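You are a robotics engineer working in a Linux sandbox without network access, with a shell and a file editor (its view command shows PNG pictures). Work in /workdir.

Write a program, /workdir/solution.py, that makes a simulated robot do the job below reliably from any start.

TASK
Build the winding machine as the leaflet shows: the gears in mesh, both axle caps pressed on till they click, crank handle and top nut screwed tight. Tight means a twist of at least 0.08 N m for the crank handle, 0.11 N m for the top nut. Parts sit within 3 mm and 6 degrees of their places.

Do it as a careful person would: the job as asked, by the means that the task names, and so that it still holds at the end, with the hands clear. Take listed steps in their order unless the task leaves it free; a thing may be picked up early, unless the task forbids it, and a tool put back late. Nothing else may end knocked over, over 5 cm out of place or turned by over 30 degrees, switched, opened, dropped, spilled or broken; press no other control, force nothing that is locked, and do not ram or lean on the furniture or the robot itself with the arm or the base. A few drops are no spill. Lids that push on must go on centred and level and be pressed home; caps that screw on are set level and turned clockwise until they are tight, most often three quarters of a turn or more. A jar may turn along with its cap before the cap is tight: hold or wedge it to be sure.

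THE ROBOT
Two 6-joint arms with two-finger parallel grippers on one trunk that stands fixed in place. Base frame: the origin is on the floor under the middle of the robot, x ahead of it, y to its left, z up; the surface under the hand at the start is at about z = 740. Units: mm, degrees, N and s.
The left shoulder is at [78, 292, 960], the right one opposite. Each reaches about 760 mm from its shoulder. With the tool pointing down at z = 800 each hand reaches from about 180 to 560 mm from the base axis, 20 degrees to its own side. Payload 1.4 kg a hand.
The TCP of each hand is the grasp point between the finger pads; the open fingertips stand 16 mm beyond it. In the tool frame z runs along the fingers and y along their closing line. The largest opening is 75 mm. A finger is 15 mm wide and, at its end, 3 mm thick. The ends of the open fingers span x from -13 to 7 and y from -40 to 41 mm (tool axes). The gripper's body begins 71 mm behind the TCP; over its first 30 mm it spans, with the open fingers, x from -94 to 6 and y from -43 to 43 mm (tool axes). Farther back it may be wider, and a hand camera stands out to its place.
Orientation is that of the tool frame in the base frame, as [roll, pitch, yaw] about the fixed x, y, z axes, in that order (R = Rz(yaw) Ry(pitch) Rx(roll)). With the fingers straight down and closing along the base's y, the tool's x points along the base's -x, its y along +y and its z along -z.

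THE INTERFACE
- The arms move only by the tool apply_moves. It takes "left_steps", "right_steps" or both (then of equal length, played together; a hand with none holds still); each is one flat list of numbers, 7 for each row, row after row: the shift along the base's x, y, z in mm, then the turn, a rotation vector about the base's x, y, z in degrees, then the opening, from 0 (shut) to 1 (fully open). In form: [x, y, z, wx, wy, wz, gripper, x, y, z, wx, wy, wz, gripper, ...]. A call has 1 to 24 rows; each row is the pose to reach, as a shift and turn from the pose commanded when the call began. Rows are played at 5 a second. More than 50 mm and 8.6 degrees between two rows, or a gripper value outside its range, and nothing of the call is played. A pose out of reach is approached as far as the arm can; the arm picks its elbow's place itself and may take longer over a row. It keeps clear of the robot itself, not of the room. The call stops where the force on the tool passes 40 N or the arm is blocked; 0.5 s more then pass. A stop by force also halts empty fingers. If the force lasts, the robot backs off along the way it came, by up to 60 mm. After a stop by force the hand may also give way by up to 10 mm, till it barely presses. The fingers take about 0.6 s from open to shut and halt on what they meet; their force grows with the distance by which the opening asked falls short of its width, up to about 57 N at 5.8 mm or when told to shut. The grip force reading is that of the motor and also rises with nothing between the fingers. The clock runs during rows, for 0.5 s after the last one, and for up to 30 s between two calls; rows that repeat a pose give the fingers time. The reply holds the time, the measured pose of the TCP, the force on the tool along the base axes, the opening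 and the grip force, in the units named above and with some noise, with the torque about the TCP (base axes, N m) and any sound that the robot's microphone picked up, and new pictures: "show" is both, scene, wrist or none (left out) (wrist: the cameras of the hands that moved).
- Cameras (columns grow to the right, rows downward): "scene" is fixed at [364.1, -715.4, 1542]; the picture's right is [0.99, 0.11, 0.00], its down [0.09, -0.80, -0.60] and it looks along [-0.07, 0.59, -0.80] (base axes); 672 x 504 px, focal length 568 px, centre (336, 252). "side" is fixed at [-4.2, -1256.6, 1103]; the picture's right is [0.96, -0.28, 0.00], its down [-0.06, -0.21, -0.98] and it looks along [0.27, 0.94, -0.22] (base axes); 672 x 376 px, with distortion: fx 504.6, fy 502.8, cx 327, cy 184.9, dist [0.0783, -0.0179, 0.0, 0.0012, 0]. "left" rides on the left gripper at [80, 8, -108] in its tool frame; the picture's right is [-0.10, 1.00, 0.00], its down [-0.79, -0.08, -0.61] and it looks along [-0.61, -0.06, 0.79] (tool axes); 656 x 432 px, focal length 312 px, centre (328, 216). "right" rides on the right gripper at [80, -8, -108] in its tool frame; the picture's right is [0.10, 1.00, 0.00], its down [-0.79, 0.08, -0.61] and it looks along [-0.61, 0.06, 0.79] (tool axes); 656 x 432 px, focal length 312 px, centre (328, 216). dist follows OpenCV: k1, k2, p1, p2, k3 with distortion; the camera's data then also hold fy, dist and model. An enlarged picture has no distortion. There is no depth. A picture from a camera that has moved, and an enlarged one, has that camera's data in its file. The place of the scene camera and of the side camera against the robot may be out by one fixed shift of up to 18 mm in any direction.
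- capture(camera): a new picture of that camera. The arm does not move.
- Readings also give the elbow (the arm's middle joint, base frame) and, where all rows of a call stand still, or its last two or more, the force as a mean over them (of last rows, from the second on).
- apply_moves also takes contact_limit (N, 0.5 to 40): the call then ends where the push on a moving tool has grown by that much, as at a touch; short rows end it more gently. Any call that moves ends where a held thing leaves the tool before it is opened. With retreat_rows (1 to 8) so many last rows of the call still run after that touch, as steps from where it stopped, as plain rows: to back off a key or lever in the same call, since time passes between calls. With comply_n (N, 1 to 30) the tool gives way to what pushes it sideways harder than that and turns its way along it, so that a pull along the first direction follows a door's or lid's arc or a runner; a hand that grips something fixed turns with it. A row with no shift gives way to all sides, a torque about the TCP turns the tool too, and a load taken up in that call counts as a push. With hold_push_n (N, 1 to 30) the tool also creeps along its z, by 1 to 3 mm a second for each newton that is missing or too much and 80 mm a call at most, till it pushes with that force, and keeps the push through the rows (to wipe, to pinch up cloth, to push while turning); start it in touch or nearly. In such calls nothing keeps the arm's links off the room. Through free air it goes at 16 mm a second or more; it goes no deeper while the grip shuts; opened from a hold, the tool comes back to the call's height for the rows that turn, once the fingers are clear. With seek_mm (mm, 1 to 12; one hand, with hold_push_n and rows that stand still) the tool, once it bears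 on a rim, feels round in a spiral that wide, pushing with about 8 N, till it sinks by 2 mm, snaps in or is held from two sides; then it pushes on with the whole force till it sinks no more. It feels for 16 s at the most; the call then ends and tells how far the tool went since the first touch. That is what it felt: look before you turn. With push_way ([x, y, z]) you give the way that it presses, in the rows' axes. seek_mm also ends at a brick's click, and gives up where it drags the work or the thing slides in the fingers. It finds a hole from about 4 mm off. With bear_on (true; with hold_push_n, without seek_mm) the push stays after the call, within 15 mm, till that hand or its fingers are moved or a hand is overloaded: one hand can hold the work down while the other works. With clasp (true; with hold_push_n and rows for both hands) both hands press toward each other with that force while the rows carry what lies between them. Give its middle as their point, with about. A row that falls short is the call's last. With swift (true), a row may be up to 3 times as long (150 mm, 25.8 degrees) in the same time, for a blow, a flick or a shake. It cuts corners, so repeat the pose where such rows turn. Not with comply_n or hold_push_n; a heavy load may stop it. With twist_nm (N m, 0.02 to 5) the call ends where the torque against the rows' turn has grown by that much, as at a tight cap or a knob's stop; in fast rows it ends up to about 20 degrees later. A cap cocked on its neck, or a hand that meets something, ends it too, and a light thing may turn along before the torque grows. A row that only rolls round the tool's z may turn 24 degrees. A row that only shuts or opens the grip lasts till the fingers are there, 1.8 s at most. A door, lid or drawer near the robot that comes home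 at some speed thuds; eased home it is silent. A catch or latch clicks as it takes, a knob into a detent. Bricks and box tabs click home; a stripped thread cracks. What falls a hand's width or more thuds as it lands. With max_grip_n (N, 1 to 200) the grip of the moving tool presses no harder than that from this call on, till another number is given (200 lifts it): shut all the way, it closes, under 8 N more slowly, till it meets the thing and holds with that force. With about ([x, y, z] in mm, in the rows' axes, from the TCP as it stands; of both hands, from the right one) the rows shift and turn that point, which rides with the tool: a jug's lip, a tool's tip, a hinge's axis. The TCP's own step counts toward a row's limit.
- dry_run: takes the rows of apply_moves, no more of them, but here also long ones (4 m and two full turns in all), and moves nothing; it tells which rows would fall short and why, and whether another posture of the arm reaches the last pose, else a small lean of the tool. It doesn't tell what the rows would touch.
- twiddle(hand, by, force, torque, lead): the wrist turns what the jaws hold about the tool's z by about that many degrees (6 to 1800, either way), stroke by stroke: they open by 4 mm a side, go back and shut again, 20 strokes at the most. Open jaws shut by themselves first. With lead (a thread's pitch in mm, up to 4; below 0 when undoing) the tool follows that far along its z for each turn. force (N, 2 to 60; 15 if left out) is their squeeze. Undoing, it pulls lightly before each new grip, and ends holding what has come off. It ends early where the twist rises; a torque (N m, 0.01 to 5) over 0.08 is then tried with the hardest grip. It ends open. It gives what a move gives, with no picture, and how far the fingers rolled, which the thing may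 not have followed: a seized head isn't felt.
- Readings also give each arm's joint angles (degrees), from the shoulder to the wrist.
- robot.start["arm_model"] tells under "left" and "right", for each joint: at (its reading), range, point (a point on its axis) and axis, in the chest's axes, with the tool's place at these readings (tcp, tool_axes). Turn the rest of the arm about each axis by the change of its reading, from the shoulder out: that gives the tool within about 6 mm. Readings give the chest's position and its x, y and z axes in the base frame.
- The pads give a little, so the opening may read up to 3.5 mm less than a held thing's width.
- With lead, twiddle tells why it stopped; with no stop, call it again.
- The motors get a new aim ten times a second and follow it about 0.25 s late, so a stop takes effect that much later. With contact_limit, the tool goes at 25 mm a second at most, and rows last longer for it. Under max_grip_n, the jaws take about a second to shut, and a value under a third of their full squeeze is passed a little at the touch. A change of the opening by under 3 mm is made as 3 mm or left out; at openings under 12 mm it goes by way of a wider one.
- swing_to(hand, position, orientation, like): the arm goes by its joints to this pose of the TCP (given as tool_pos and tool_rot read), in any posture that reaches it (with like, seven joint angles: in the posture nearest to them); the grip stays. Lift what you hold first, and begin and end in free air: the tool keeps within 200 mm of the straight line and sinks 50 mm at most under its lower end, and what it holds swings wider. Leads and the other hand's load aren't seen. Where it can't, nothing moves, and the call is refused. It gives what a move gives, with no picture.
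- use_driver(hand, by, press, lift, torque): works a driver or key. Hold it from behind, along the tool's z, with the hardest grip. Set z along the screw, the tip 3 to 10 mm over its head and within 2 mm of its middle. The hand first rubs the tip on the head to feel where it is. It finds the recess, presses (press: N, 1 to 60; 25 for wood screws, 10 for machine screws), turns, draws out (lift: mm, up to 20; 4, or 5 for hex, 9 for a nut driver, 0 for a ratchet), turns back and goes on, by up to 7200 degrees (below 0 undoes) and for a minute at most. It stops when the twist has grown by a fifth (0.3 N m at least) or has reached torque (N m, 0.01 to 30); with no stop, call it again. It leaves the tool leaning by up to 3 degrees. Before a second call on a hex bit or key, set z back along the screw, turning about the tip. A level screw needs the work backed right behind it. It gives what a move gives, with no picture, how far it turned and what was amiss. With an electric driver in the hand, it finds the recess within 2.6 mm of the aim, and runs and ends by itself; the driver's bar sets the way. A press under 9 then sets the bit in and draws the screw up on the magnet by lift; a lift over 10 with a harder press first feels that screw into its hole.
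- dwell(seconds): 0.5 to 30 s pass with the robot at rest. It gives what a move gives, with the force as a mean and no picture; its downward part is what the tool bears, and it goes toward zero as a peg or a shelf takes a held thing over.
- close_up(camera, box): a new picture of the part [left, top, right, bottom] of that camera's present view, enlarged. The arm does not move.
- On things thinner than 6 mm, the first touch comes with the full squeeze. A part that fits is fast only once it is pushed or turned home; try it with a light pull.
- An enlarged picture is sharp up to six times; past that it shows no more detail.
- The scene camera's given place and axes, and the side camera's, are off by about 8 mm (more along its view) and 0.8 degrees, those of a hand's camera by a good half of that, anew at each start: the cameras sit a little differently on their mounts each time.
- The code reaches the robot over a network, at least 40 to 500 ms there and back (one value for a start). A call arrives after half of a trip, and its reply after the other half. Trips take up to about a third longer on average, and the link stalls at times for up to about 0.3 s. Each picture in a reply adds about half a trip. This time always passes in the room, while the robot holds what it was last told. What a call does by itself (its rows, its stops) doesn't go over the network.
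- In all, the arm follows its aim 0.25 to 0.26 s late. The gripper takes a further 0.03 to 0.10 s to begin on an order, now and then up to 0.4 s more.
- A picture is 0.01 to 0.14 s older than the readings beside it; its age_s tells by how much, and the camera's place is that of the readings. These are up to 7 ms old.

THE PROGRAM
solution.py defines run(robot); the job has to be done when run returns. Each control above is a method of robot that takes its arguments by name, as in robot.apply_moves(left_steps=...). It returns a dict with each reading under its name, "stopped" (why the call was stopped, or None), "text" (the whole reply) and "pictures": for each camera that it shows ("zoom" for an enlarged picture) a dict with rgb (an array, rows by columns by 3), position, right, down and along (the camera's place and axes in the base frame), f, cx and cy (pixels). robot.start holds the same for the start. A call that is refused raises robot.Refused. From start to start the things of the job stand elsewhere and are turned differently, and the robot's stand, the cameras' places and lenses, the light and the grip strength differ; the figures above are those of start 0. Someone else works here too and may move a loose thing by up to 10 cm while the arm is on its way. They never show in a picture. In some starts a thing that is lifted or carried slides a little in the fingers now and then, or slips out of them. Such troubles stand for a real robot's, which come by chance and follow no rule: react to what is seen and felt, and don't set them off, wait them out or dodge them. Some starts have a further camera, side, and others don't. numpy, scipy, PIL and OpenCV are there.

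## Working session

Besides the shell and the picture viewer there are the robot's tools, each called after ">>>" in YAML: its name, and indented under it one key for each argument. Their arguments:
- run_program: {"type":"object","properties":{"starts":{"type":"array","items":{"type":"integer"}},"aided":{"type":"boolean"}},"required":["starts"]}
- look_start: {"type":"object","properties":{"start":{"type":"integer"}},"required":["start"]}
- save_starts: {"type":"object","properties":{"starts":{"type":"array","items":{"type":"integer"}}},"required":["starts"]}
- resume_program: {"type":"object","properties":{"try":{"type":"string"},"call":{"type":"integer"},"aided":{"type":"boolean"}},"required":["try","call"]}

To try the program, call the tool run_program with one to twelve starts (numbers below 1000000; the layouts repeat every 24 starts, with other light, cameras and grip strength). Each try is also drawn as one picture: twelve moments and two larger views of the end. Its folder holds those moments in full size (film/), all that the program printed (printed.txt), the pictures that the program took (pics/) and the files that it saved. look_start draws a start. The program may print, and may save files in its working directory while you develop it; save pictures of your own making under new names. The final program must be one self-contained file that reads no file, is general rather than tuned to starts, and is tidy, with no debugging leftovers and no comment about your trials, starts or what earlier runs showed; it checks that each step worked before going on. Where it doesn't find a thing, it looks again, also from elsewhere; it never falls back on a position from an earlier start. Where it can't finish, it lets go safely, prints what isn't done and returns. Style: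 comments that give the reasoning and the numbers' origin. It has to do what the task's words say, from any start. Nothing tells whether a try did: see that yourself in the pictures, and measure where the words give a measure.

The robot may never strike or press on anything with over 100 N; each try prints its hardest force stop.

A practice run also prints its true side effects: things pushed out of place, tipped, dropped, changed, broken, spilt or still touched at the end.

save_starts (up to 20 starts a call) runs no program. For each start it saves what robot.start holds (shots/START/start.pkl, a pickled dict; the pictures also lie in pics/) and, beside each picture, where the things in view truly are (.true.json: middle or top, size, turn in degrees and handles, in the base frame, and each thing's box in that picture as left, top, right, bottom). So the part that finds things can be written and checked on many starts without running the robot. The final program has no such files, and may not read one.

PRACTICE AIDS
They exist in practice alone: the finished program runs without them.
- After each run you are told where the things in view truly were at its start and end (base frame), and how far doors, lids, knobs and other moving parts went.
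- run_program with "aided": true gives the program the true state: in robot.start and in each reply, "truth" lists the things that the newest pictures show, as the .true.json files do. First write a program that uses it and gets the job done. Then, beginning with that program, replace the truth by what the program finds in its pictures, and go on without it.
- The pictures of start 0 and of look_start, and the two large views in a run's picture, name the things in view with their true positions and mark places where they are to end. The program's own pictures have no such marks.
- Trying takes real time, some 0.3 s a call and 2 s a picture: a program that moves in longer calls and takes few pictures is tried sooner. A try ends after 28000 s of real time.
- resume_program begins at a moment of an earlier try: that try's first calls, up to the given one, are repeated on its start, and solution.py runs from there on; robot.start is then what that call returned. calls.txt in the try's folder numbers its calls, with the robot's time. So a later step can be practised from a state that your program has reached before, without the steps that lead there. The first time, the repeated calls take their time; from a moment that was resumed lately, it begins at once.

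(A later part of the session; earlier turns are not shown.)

View /workdir/runs/054_start108/film.png

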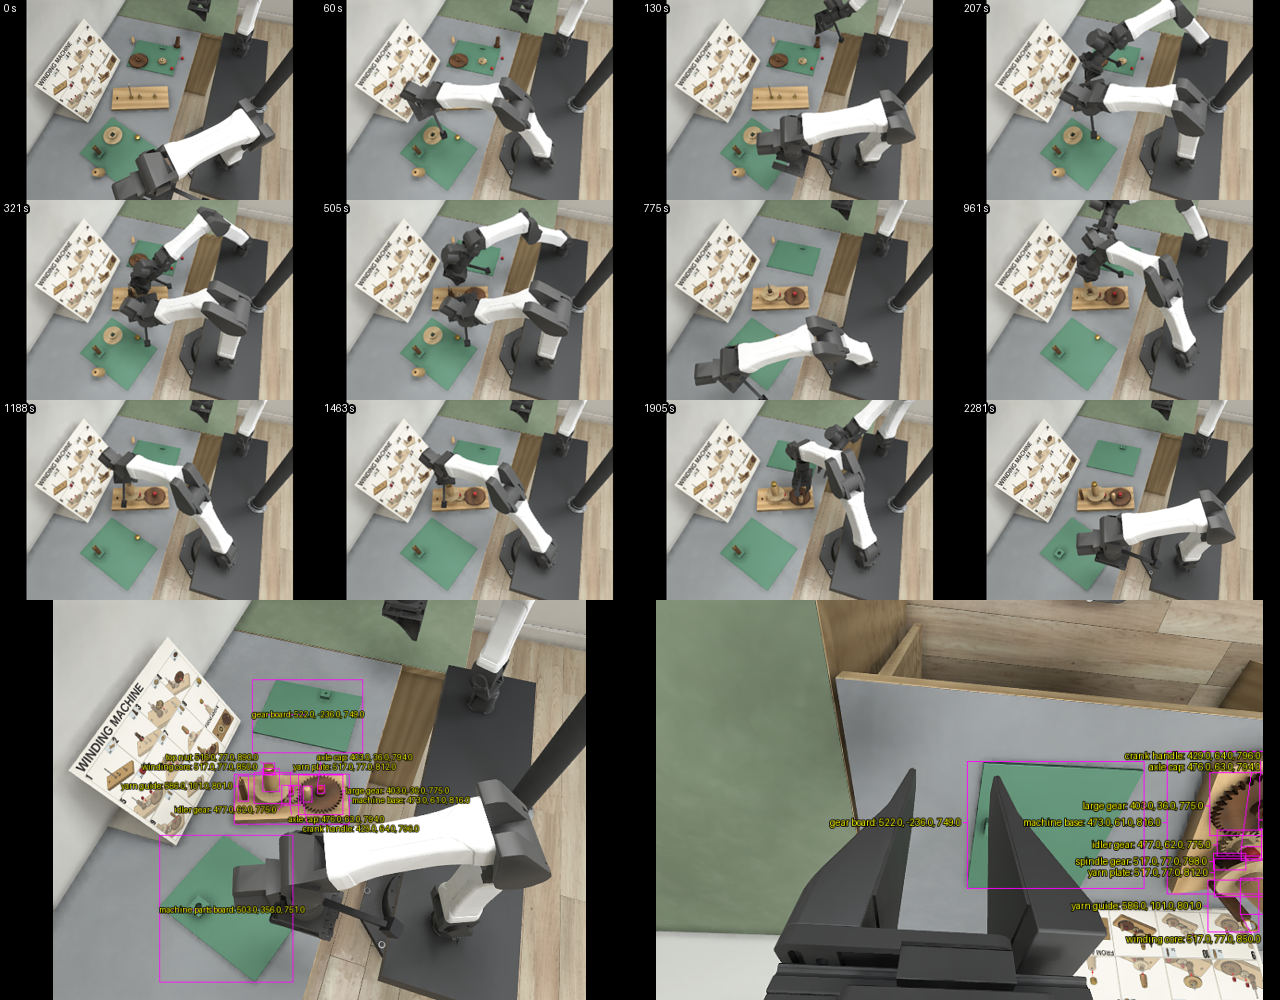

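```bash
cd /workdir; sed -n 1,560p final.py
```

```text
"""Builds the winding machine in the leaflet's order: spindle gear, idler, large gear, both axle caps, yarn plate,
winding core, top nut, crank handle, yarn guide.

The fits allow under a millimetre, while the arms' readings are millimetres and degrees off. So everything is
measured with the hands' cameras: each part has a model whose edges are fitted to enlarged pictures, and one filter
ties these sightings to the arms' errors. A part is aimed by what one picture shows of it and of its place, and
looked at again after each move. A step that fails is undone as far as needed and begun anew.
"""
import collections
import contextlib
import functools
import itertools

import cv2
import numpy as np
from scipy.spatial.transform import Rotation

UP = np.array([0.0, 0.0, 1.0])
TABLE = 740.0


class Trouble(Exception):
    """A step did not go as planned; the text says what was seen or felt."""


# ---------------------------------------------------------------- poses (4 x 4, mm and degrees)

def rot(v):
    return Rotation.from_rotvec(np.asarray(v, float), degrees=True).as_matrix()


def rvec(R):
    return Rotation.from_matrix(R).as_rotvec(degrees=True)


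def unit(v):
    return np.asarray(v, float) / (np.linalg.norm(v) + 1e-12)


def pose(p=(0, 0, 0), R=np.eye(3)):
    T = np.eye(4)
    T[:3, :3], T[:3, 3] = R, p
    return T


def inv(T):
    return pose(-T[:3, :3].T @ T[:3, 3], T[:3, :3].T)


def apply(T, P):
    return np.asarray(P, float) @ T[:3, :3].T + T[:3, 3]


def spin(deg):
    return pose(R=rot([0, 0, deg]))


def raised(T, mm):
    return pose([0, 0, mm]) @ T


def heading(v):
    return float(np.degrees(np.arctan2(v[1], v[0])))


def wrap(deg, period=360.0):
    return (deg + period / 2) % period - period / 2


def angle(a, b):
    return float(np.degrees(np.arccos(np.clip(unit(a) @ unit(b), -1, 1))))


def tip_onto(a, b):
    """The shortest turn that lays direction a onto b."""
    axis = np.cross(a, b)
    return rot(unit(axis if axis.any() else np.cross(a, [1, 0.3, 0])) * angle(a, b))


def twist(T):
    """How far a pose is turned about its z axis, once that axis is set upright."""
    return heading(tip_onto(T[:3, 2], UP) @ T[:3, 0])


def nudge(T, x, pivot):
    """T shifted by x[:3] and turned by x[3:] about the pivot."""
    R = rot(x[3:])
    return pose(pivot - R @ pivot + x[:3], R) @ T


def gap6(T, T0, point=(0, 0, 0)):
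    """The nudge that takes T0 to T, told at a point of their own frame."""
    return np.r_[apply(T, point) - apply(T0, point), rvec(T[:3, :3] @ T0[:3, :3].T)]


def between(A, B, t):
    return nudge(A, gap6(B, A) * t, A[:3, 3])


def spread(mm, deg):
    return np.diag(np.r_[np.broadcast_to(mm, 3), np.broadcast_to(deg, 3)].astype(float) ** 2)


# ---------------------------------------------------------------- the arms' geometry

SIDE = {"left": 1.0, "right": -1.0}
# Joint ranges from arm_model; the elbow is kept 25 degrees short of straight, where it loses control.
LOW = np.array([-148.0, -88, 25, -88, 2, -118])
HIGH = np.array([173.0, 118, 175, 88, 178, 118])
UPPER_ARM, FOREARM, FOREARM_BEND = 264.0, np.hypot(245, 60), np.arctan2(60, 245)


def tool(p, yaw=0.0, lean=0.0):
    """Fingers down, closing level. Yaw 0 has the camera on the robot's side; a positive lean
    points the fingers away from the camera."""
    return pose(p, rot([0, 0, yaw]) @ rot([0, -lean, 0]) @ np.diag([-1.0, 1, -1]))


def links(hand, q):
    """The tool's pose, and a point on each joint's axis and its direction. The numbers are those
    of arm_model with all joints turned back to zero."""
    s = SIDE[hand]
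    points = np.array([[60, 0, 960], [80, 0, 960], [80, 0, 1224], [20, 0, 1469], [20, 0, 1543],
                       [20, 0, 1543]]) + [0, 300 * s, 0]
    axes = np.array([[0, 0, -s], [0, 1, 0], [0, 1, 0], [0, 1, 0], [-s, 0, 0], [0, 1, 0]])
    M = np.eye(4)
    for i, R in enumerate(rot(axes * np.asarray(q)[:, None])):
        step = pose(points[i] - R @ points[i], R)
        points[i], axes[i] = apply(M, points[i]), M[:3, :3] @ axes[i]
        M = M @ step
    return M @ pose([64, 133.7 * s, 1543], np.array([[1, 0, 0], [0, 0, -s], [0, s, 0]])), points, axes


def fk(hand, q):
    return links(hand, q)[0]


def jacobian(hand, q, point):
    """Shift of a point that rides on the tool (mm) and turn (degrees) per degree of each joint."""
    _, points, axes = links(hand, q)
    return np.vstack([np.radians(np.cross(axes, point - points)).T, axes.T])


def ik(hand, T):
    """Joint angles with the elbow up, for one pose or a stack. Out of reach, the elbow reads straight."""
    s = SIDE[hand]
    x, z = T[..., :3, 0], T[..., :3, 2]
    wrist = T[..., :3, 3] - 44 * x - 166.3 * z - [60, 300 * s, 960]
    swing = np.arctan2(wrist[..., 1], wrist[..., 0])
    out = np.stack([np.cos(swing), np.sin(swing), 0 * swing], -1)
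    pitch = (np.arctan2((z * out).sum(-1), z[..., 2]) + np.pi / 4) % (2 * np.pi) - np.pi / 4
    r = (wrist * out).sum(-1) - 20 - 74 * np.sin(pitch)
    h = wrist[..., 2] - 74 * np.cos(pitch)
    bend = np.arccos(np.clip((r * r + h * h - UPPER_ARM ** 2 - FOREARM ** 2) / (2 * UPPER_ARM * FOREARM), -1, 1))
    shoulder = np.arctan2(r, h) - np.arctan2(FOREARM * np.sin(bend), UPPER_ARM + FOREARM * np.cos(bend))
    elbow = bend + FOREARM_BEND
    flap = np.arccos(np.clip(-s * (z * np.cross(UP, out)).sum(-1), -1, 1))
    x0 = np.cos(pitch)[..., None] * out - np.sin(pitch)[..., None] * UP
    roll = -s * np.arctan2((np.cross(x0, x) * z).sum(-1), (x0 * x).sum(-1))
    return np.degrees(np.stack([-s * swing, shoulder, elbow, pitch - shoulder - elbow, flap, roll], -1))


def leeway(q):
    """Degrees left to the nearest joint's end; below zero the pose is out of reach."""
    return np.minimum(q - LOW, HIGH - q).min(-1)


def hand_distance(P, gap):
    """Distance of points (tool frame) from the fingers, the rail, the motor and the camera on its
    stalk. The outline comes from the task's figures and from pictures of one hand by the other."""
    x, y, z = P[..., 0], np.abs(P[..., 1]), P[..., 2]
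    back = np.interp(z, [-50, -39, -21, 1.6, 15], [-95, -66, -42, -16, -5])
    thick = np.interp(z, [-50, -40, -13, 15], [22, 17.5, 7.3, 3])

    def box(*d):
        d = np.stack(d)
        return np.linalg.norm(np.maximum(d, 0), axis=0) + np.minimum(d.max(0), 0)

    return np.minimum.reduce([
        box(np.maximum(x - 7, 0.65 * (back - x)), np.maximum(gap / 2 - y, y - gap / 2 - thick),
            np.maximum(z - 15.5, -72 - z)),
        box(np.abs(x + 44) - 51, y - 50, np.abs(z + 72) - 13),
        box(np.hypot(x + 44, y) - 29, np.abs(z + 140) - 60),
        box(np.abs(x + 82) - 13, y - 16, np.abs(z + 95) - 12),
        box(np.abs(x - 30) - 50, y - 12, np.abs(z + 118) - 5),
        np.sqrt((x - 87) ** 2 + np.maximum(y - 8, 0) ** 2 + (z + 117) ** 2) - 17])


# ---------------------------------------------------------------- solids and their visible edges


class Lathe:
    """A round solid, or a hole, from its (radius, height) profile; smooth lists rings without a crease."""

    def __init__(self, profile, at=(0, 0), hole=False, smooth=()):
        self.r, self.z = np.array(profile, float).T
        self.z = self.z + 1e-6 * np.arange(len(self.z))
        self.at, self.hole, self.smooth = np.array([*at, 0.0]), hole, smooth

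    def inside(self, P, m):
        r, z = np.hypot(P[..., 0] - self.at[0], P[..., 1] - self.at[1]), P[..., 2]
        pick = np.minimum if m > 0 else np.maximum
        wall = pick(np.interp(z - m, self.z, self.r), np.interp(z + m, self.z, self.r))
        return (r < wall - m) & (z > self.z[0] + m) & (z < self.z[-1] - m)

    def edges(self, eye, step):
        e = eye - self.at
        for i, (r, z) in enumerate(zip(self.r, self.z)):
            a = np.linspace(0, 2 * np.pi, int(np.clip(2 * np.pi * r / step, 16, 120)), endpoint=False)
            if i in self.smooth:
                # A ring without a crease shows only as an outline, where just one of its two faces is in view.
                out = e[0] * np.cos(a) + e[1] * np.sin(a) - r
                faces = [out * h > (e[2] - z) * dr for dr, h in zip(np.diff(self.r), np.diff(self.z))]
                a = a[faces[max(i - 1, 0)] != faces[min(i, len(faces) - 1)]]
            yield np.c_[r * np.cos(a), r * np.sin(a), z + 0 * a] + self.at, np.c_[-np.sin(a), np.cos(a), 0 * a]
        for r, z, dr, h in zip(self.r, self.z, np.diff(self.r), np.diff(self.z)):
            if h < max(1.4, 0.8 * step) or self.hole:
                continue
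            # The outline of a cone is where the eye lies in its tangent plane.
            c = (r + dr / h * (e[2] - z)) / (np.hypot(e[0], e[1]) + 1e-6)
            if abs(c) < 0.97:
                n = int(np.clip(h / step, 1, 40))
                for a in np.arctan2(e[1], e[0]) + np.arccos(c) * np.array([1, -1]):
                    out = np.array([np.cos(a), np.sin(a), 0])
                    line = out * dr + UP * h
                    yield (self.at + out * r + UP * z + (np.arange(n)[:, None] + 0.5) / n * line,
                           np.tile(unit(line), (n, 1)))


class Prism:
    """An upright solid, or a hole, whose outline is star-shaped about its middle."""

    def __init__(self, outline, z0, z1, at=(0, 0), hole=False, rims=(0, 1), posts=True):
        self.outline, self.z, self.at = np.array(outline, float), (z0, z1), np.array([*at, 0.0])
        self.hole, self.rims, self.posts = hole, rims, posts
        t = np.linspace(0, 1, 200, endpoint=False)[None, :, None]
        p = (self.outline[:, None] * (1 - t) + np.roll(self.outline, -1, 0)[:, None] * t).reshape(-1, 2)
        self.wall = np.interp(np.linspace(-np.pi, np.pi, 5761), np.arctan2(p[:, 1], p[:, 0]), np.hypot(*p.T),
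                              period=2 * np.pi)

    def inside(self, P, m):
        x, y, z = P[..., 0] - self.at[0], P[..., 1] - self.at[1], P[..., 2]
        wall = self.wall[np.rint((np.arctan2(y, x) / np.pi + 1) * 2880).astype(int)]
        return (np.hypot(x, y) < wall - 2 * m) & (z > self.z[0] + m) & (z < self.z[1] - m)

    def edges(self, eye, step):
        d = np.roll(self.outline, -1, 0) - self.outline
        length = np.hypot(*d.T)
        n = np.clip(np.round(length / step), 1, 60).astype(int)
        i = np.repeat(np.arange(len(n)), n)
        t = (np.arange(len(i)) - np.repeat(np.cumsum(n) - n, n) + 0.5) / n[i]
        for rim in self.rims:
            yield (np.c_[self.outline[i] + t[:, None] * d[i], self.z[rim] + 0 * t] + self.at,
                   np.c_[d[i] / length[i, None], 0 * t])
        if self.posts:
            k = int(np.clip((self.z[1] - self.z[0]) / step, 1, 30))
            z = self.z[0] + (np.arange(k) + 0.5) / k * (self.z[1] - self.z[0])
            P = np.c_[np.repeat(self.outline, k, 0), np.tile(z, len(d))] + self.at
            yield P, np.tile(UP, (len(P), 1))


class Bar:
    """An upright box whose edges are rounded: only its outline shows sharply."""
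    hole = False

    def __init__(self, a, b, z0, z1, rounding):
        self.mid, self.rounding = UP * (z0 + z1) / 2, rounding
        self.half = np.array([a, b, z1 - z0]) / 2 - rounding

    def inside(self, P, m):
        return np.linalg.norm(np.maximum(np.abs(P - self.mid) - self.half, 0), axis=-1) < self.rounding - m

    def edges(self, eye, step):
        axes = np.eye(3)
        for along, i, j in ((0, 1, 2), (1, 2, 0), (2, 0, 1)):
            n = int(np.clip(2 * self.half[along] / step, 1, 60))
            for a, b in ((1, 1), (1, -1), (-1, 1), (-1, -1)):
                corner = self.mid + (a * axes[i] + b * axes[j]) * self.half
                out = unit(np.cross(axes[along], eye - corner))
                if out[i] * a * out[j] * b > -0.05:
                    out = out * np.sign(out[i] * a + out[j] * b)
                    t = (2 * np.arange(n)[:, None] + 1) / n - 1
                    yield corner + out * self.rounding + t * axes[along] * self.half, np.tile(axes[along], (n, 1))


class Eyelet:
    """A wire ring that stands in the y-z plane."""
    hole = False

    def __init__(self, height, radius, wire):
        self.mid, self.radius, self.wire = UP * height, radius, wire

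    def inside(self, P, m):
        return np.hypot(np.hypot(P[..., 1], P[..., 2] - self.mid[2]) - self.radius, P[..., 0]) < self.wire - m

    def edges(self, eye, step):
        a = np.linspace(0, 2 * np.pi, int(np.clip(2 * np.pi * self.radius / step, 12, 60)), endpoint=False)
        P = self.mid + self.radius * np.c_[0 * a, np.cos(a), np.sin(a)]
        along = np.c_[0 * a, -np.sin(a), np.cos(a)]
        side = np.cross(along, eye - P)
        side *= self.wire / (np.linalg.norm(side, axis=1)[:, None] + 1e-9)
        yield P + side, along
        yield P - side, along


def sight_lines(P, eye, lo, hi, steps):
    """Which lines from the points to the eye cross a box, and points along them inside it."""
    d = eye - P
    with np.errstate(divide="ignore", invalid="ignore"):
        a, b = (lo - P) / d, (hi - P) / d
    t0 = np.maximum(np.nanmax(np.minimum(a, b), 1), 0)
    t1 = np.minimum(np.nanmin(np.maximum(a, b), 1), 1)
    k = t1 > t0
    return k, P[k, None] + (t0[k, None] + (t1 - t0)[k, None] * steps)[..., None] * d[k, None]


class Shape:
    """Solids and holes about one axis. It looks the same after a turn by period (0: after any turn)."""

    def __init__(self, *solids, period=0):
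        self.solids, self.period = solids, period
        self.corners = np.vstack([p for s in solids for eye in np.eye(3)[:2] * 1e3 for p, _ in s.edges(eye, 6)])
        self.lo, self.hi = self.corners.min(0), self.corners.max(0)
        self.mid = np.array([0, 0, (self.lo[2] + self.hi[2]) / 2])
        self.radius = np.linalg.norm(self.corners - self.mid, axis=1).max()
        self._skin = None

    def inside(self, P, m=0.12):
        out = np.all((P > self.lo - 1) & (P < self.hi + 1), -1)
        Q = P[out]
        hit = np.zeros(len(Q), bool)
        for s in self.solids:
            hit = hit & ~s.inside(Q, -m) if s.hole else hit | s.inside(Q, m)
        out[out] = hit
        return out

    def skin(self):
        """Points a few millimetres apart all over it, for telling how near the hand comes."""
        if self._skin is None:
            step = float(np.clip(self.radius / 10, 3, 7))
            grid = np.stack(np.meshgrid(*[np.linspace(a, b, int((b - a) / step) + 2) for a, b in
                                          zip(self.lo, self.hi)]), -1).reshape(-1, 3)
            grid = grid[self.inside(grid, -0.3)]
            bare = ~(self.inside(grid + UP * step) & self.inside(grid - UP * step))
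            sides = [p for s in self.solids for eye in ([1e3, 0, 0], [0, 1e3, 0])
                     for p, _ in s.edges(np.array(eye), step)]
            P = np.vstack([grid[bare]] + sides)
            self._skin = P[np.unique(np.rint(P / step * 1.5), axis=0, return_index=True)[1]]
        return self._skin

    def hides(self, P, eye):
        k, Q = sight_lines(P, eye, self.lo, self.hi, np.linspace(0.05, 1, 28) ** 1.8)
        k[k] = self.inside(Q).any(1)
        return k

    def edges(self, eye, step):
        P, V = map(np.vstack, zip(*[e for s in self.solids for e in s.edges(eye, step)]))
        seen = ~self.hides(P, eye)
        return P[seen], V[seen]


class Fingers:
    """The fingers as their own camera sees them: a chain of edges in the tool frame, for a shut hand."""
    chain = np.array([(7.18, 17.53, -40), (6.27, 7.28, -13.31), (5.78, 2.73, 14.13), (5.78, 0, 14.13),
                      (1.27, 0, 14.17), (-4.94, 0, 14.04), (-16.07, 0, 1.6), (-46.15, 0, -45)])
    mid, radius, period = np.zeros(3), 60.0, 360

    def __init__(self):
        self.gap = 75.0

    def hides(self, P, eye):
        k, Q = sight_lines(P, eye, np.array([-100, -65, -85]), np.array([10, 65, 18]), np.linspace(0.01, 1, 40) ** 1.5)
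        k[k] = (hand_distance(Q, self.gap) < 0.8).any(1)
        return k

    def edges(self, eye, step):
        P, V = [], []
        for side in (1, -1):
            chain = (self.chain + [0, self.gap / 2, 0]) * [1, side, 1]
            for a, b in zip(chain, chain[1:]):
                t = np.linspace(0.12, 0.88, max(2, int(np.linalg.norm(b - a) / step)))[:, None]
                P.append(a + (b - a) * t)
                V.append(unit(b - a) + 0 * t)
        return np.vstack(P), np.vstack(V)


def rect(a, b):
    return [(a / 2, -b / 2), (a / 2, b / 2), (-a / 2, b / 2), (-a / 2, -b / 2)]


# ---------------------------------------------------------------- fitting a shape to a picture's edges

class Picture:
    def __init__(self, data):
        self.rgb, self.f = data["rgb"], data["f"]
        self.centre = np.array([data["cx"], data["cy"]]) - 0.5
        self.size = np.array(self.rgb.shape[1::-1])
        self.blurred = {}

    def pixels(self, P):
        return self.centre + self.f * P[..., :2] / np.maximum(P[..., 2:], 1)

    def shows(self, P):
        u = self.pixels(P)
        return (P[:, 2] > 30) & np.all((u > 3) & (u < self.size - 4), 1)

    def smooth(self, sigma):
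        """Brightness and two colour differences; wood on green differs more in colour than in brightness."""
        if sigma not in self.blurred:
            mix = np.array([[0.33, 0.34, 0.33], [1.5, -1.5, 0], [0.5, 0.5, -1]], np.float32)
            self.blurred[sigma] = cv2.transform(cv2.GaussianBlur(self.rgb.astype(np.float32), (0, 0), sigma), mix)
        return self.blurred[sigma]

    def edges_near(self, u, normal, reach):
        """The three strongest edges across each model edge: offsets in pixels, and contrasts."""
        sigma = 0.7 if reach < 7 else 1.2 if reach < 16 else 2.2
        n = np.ceil(1.5 * reach / sigma) + 1
        d = np.arange(-n, n + 1) * sigma / 1.5
        along, v = np.c_[normal[:, 1], -normal[:, 0]] * sigma * 2, 0
        for k in (-1, 0, 1):
            g = ((u + k * along)[:, None] + d[None, :, None] * normal[:, None]).astype(np.float32)
            v = v + cv2.remap(self.smooth(sigma), g[..., 0], g[..., 1], cv2.INTER_CUBIC,
                              borderMode=cv2.BORDER_REPLICATE) / 3
        slope = np.linalg.norm(v[:, 2:] - v[:, :-2], axis=2) / (v[..., :1].mean(1) + 15)
        a, b, c = slope[:, :-2], slope[:, 1:-1], slope[:, 2:]
        peak = np.where((b > a) & (b >= c), b, 0)
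        offset = d[2:-2] + sigma / 1.5 * np.clip(0.5 * (a - c) / np.minimum(a - 2 * b + c, -1e-6), -0.5, 0.5)
        best = np.argsort(-peak, 1)[:, :3]
        return np.take_along_axis(offset, best, 1), np.take_along_axis(peak, best, 1)


def visible_edges(shape, T, pic, others=(), spacing=7):
    """Edge points and their directions in the camera's frame; others are (shape, pose) that may hide them."""
    depth = max(60, apply(T, shape.mid)[2])
    P, V = shape.edges(inv(T)[:3, 3], max(0.7, spacing * depth / pic.f))
    P, V = apply(T, P), V @ T[:3, :3].T
    k = pic.shows(P)
    for other, where in others:
        back = inv(where)
        k[k] = ~other.hides(apply(back, P[k]), back[:3, 3])
    return P[k], V[k]


def edge_slopes(pic, P, V, pivot):
    """The edges' normals in the picture, and their pixels along these per mm and degree of a nudge."""
    t = V[:, :2] - P[:, :2] * V[:, 2:] / P[:, 2:]
    normal = np.c_[-t[:, 1], t[:, 0]] / (np.linalg.norm(t, axis=1)[:, None] + 1e-9)
    g = pic.f / P[:, 2:] * np.c_[normal, -(normal * P[:, :2]).sum(1) / P[:, 2]]
    return normal, np.c_[g, np.radians(np.cross(P - pivot, g))]


def fit(shape, T, pic, expected, cov, others=(), reaches=(6, 3, 1.5, 0.8)):
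    """Refines T, a pose in the camera's frame, searching ever less far (mm) for the edges.
    Gives the pose, the share of the edges that were found, its covariance and the edge points' count."""
    info = np.linalg.inv(cov)
    for mm in reaches:
        pivot = apply(T, shape.mid)
        P, V = visible_edges(shape, T, pic, others)
        if len(P) < 12:
            return T, 0.0, cov, len(P)
        normal, J = edge_slopes(pic, P, V, pivot)
        reach = float(np.clip(mm * pic.f / np.median(P[:, 2]), 2.5, 45))
        offset, contrast = pic.edges_near(pic.pixels(P), normal, reach)
        # A contrast of 0.035 is about twice the pictures' grain.
        trust = contrast ** 2 / (contrast ** 2 + 0.035 ** 2) * (1 + contrast / (contrast[:, :1] + 1e-9)) / 2
        x, x0 = np.zeros(6), gap6(T, expected, shape.mid)
        for narrowing in (0.7, 0.5, 0.4, 0.3, 0.25, 0.2, 0.2):
            s = max(narrowing * reach, 0.6)
            w = trust * np.exp(-0.5 * ((offset - (J @ x)[:, None]) / s) ** 2)
            w = w / (w.sum(1)[:, None] + 0.15) / (2 * s) ** 2
            H = J.T @ (J * w.sum(1)[:, None]) + info
            x = np.linalg.solve(H, J.T @ (w * offset).sum(1) - info @ x0)
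        T = nudge(T, x, pivot)
    miss = (offset - (J @ x)[:, None]) / max(0.9, 0.25 * reach)
    return T, float((trust * np.exp(-0.5 * miss ** 2)).max(1).mean()), np.linalg.inv(H), len(P)


# ---------------------------------------------------------------- what is known about arms and things


class Belief:
    """One Kalman filter over both arms' errors and the poses of all things. The arms' readings are some
    degrees off, so each sighting of a thing that stands still also calibrates the arm that saw it."""

    def __init__(self):
        self.P = np.zeros((0, 0))
        self.members = []

    def enrol(self, member, sigma):
        n, k = len(self.P), len(sigma)
        self.P = np.pad(self.P, (0, k))
        self.P[n:, n:] = np.diag(np.square(sigma))
        self.members.append(member)
        return slice(n, n + k)

    def transform(self, at, rows, noise):
        """Makes the errors at this place a linear mix of all present errors, plus new noise."""
        self.P[at] = rows @ self.P
        self.P[:, at] = self.P @ rows.T
        self.P[at, at] += noise

    def learn(self, J, prior, shift, posterior):
        """Takes in that the quantity J x, known to within prior, was found shifted and known better."""
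        gain = self.P @ J.T @ np.linalg.inv(prior)
        self.P -= gain @ (prior - posterior) @ gain.T
        self.P = (self.P + self.P.T) / 2
        step = gain @ shift
        for m in self.members:
            m.correct(step[m.at])


def carried(turn, lever):
    """How a nudge in axes turned by turn, about a pivot at -lever from a point, moves that point."""
    J = np.kron(np.eye(2), turn)
    J[:3, 3:] = np.radians(np.cross(turn.T, lever)).T
    return J


class Thing:
    """A rigid thing that rests on the table (no parent), on another thing, or in a hand."""

    def __init__(self, belief, name, shape):
        self.belief, self.name, self.shape = belief, name, shape
        self.parent, self.local, self.known = None, pose(), False
        self.at = belief and belief.enrol(self, np.zeros(6))

    @property
    def pose(self):
        return self.local if self.parent is None else self.parent.pose @ self.local

    @property
    def mid(self):
        return apply(self.pose, self.shape.mid)

    def correct(self, step):
        self.local = nudge(self.local, step, apply(self.local, self.shape.mid))

    def slopes(self, point):
        """How all errors in the filter shift a point that rides on this thing, and turn it."""
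        if self.parent is None:
            J, frame = np.zeros((6, len(self.belief.P))), np.eye(3)
        else:
            J, frame = self.parent.slopes(point), self.parent.pose[:3, :3]
        J[:, self.at] += carried(frame, point - self.mid)
        return J

    def put(self, local, cov, parent=None):
        """Starts afresh from this pose in the parent's frame."""
        self.parent, self.local, self.known = parent, local, True
        self.belief.transform(self.at, np.zeros((6, len(self.belief.P))), cov)

    def hand_to(self, parent, cov):
        """From now on it moves with another parent; cov is how far it may shift in the change."""
        T, J = self.pose, self.slopes(self.mid)
        if parent is not None:
            J = np.kron(np.eye(2), parent.pose[:3, :3].T) @ (J - parent.slopes(self.mid))
            T = inv(parent.pose) @ T
        self.parent, self.local = parent, T
        self.belief.transform(self.at, J, cov)
```

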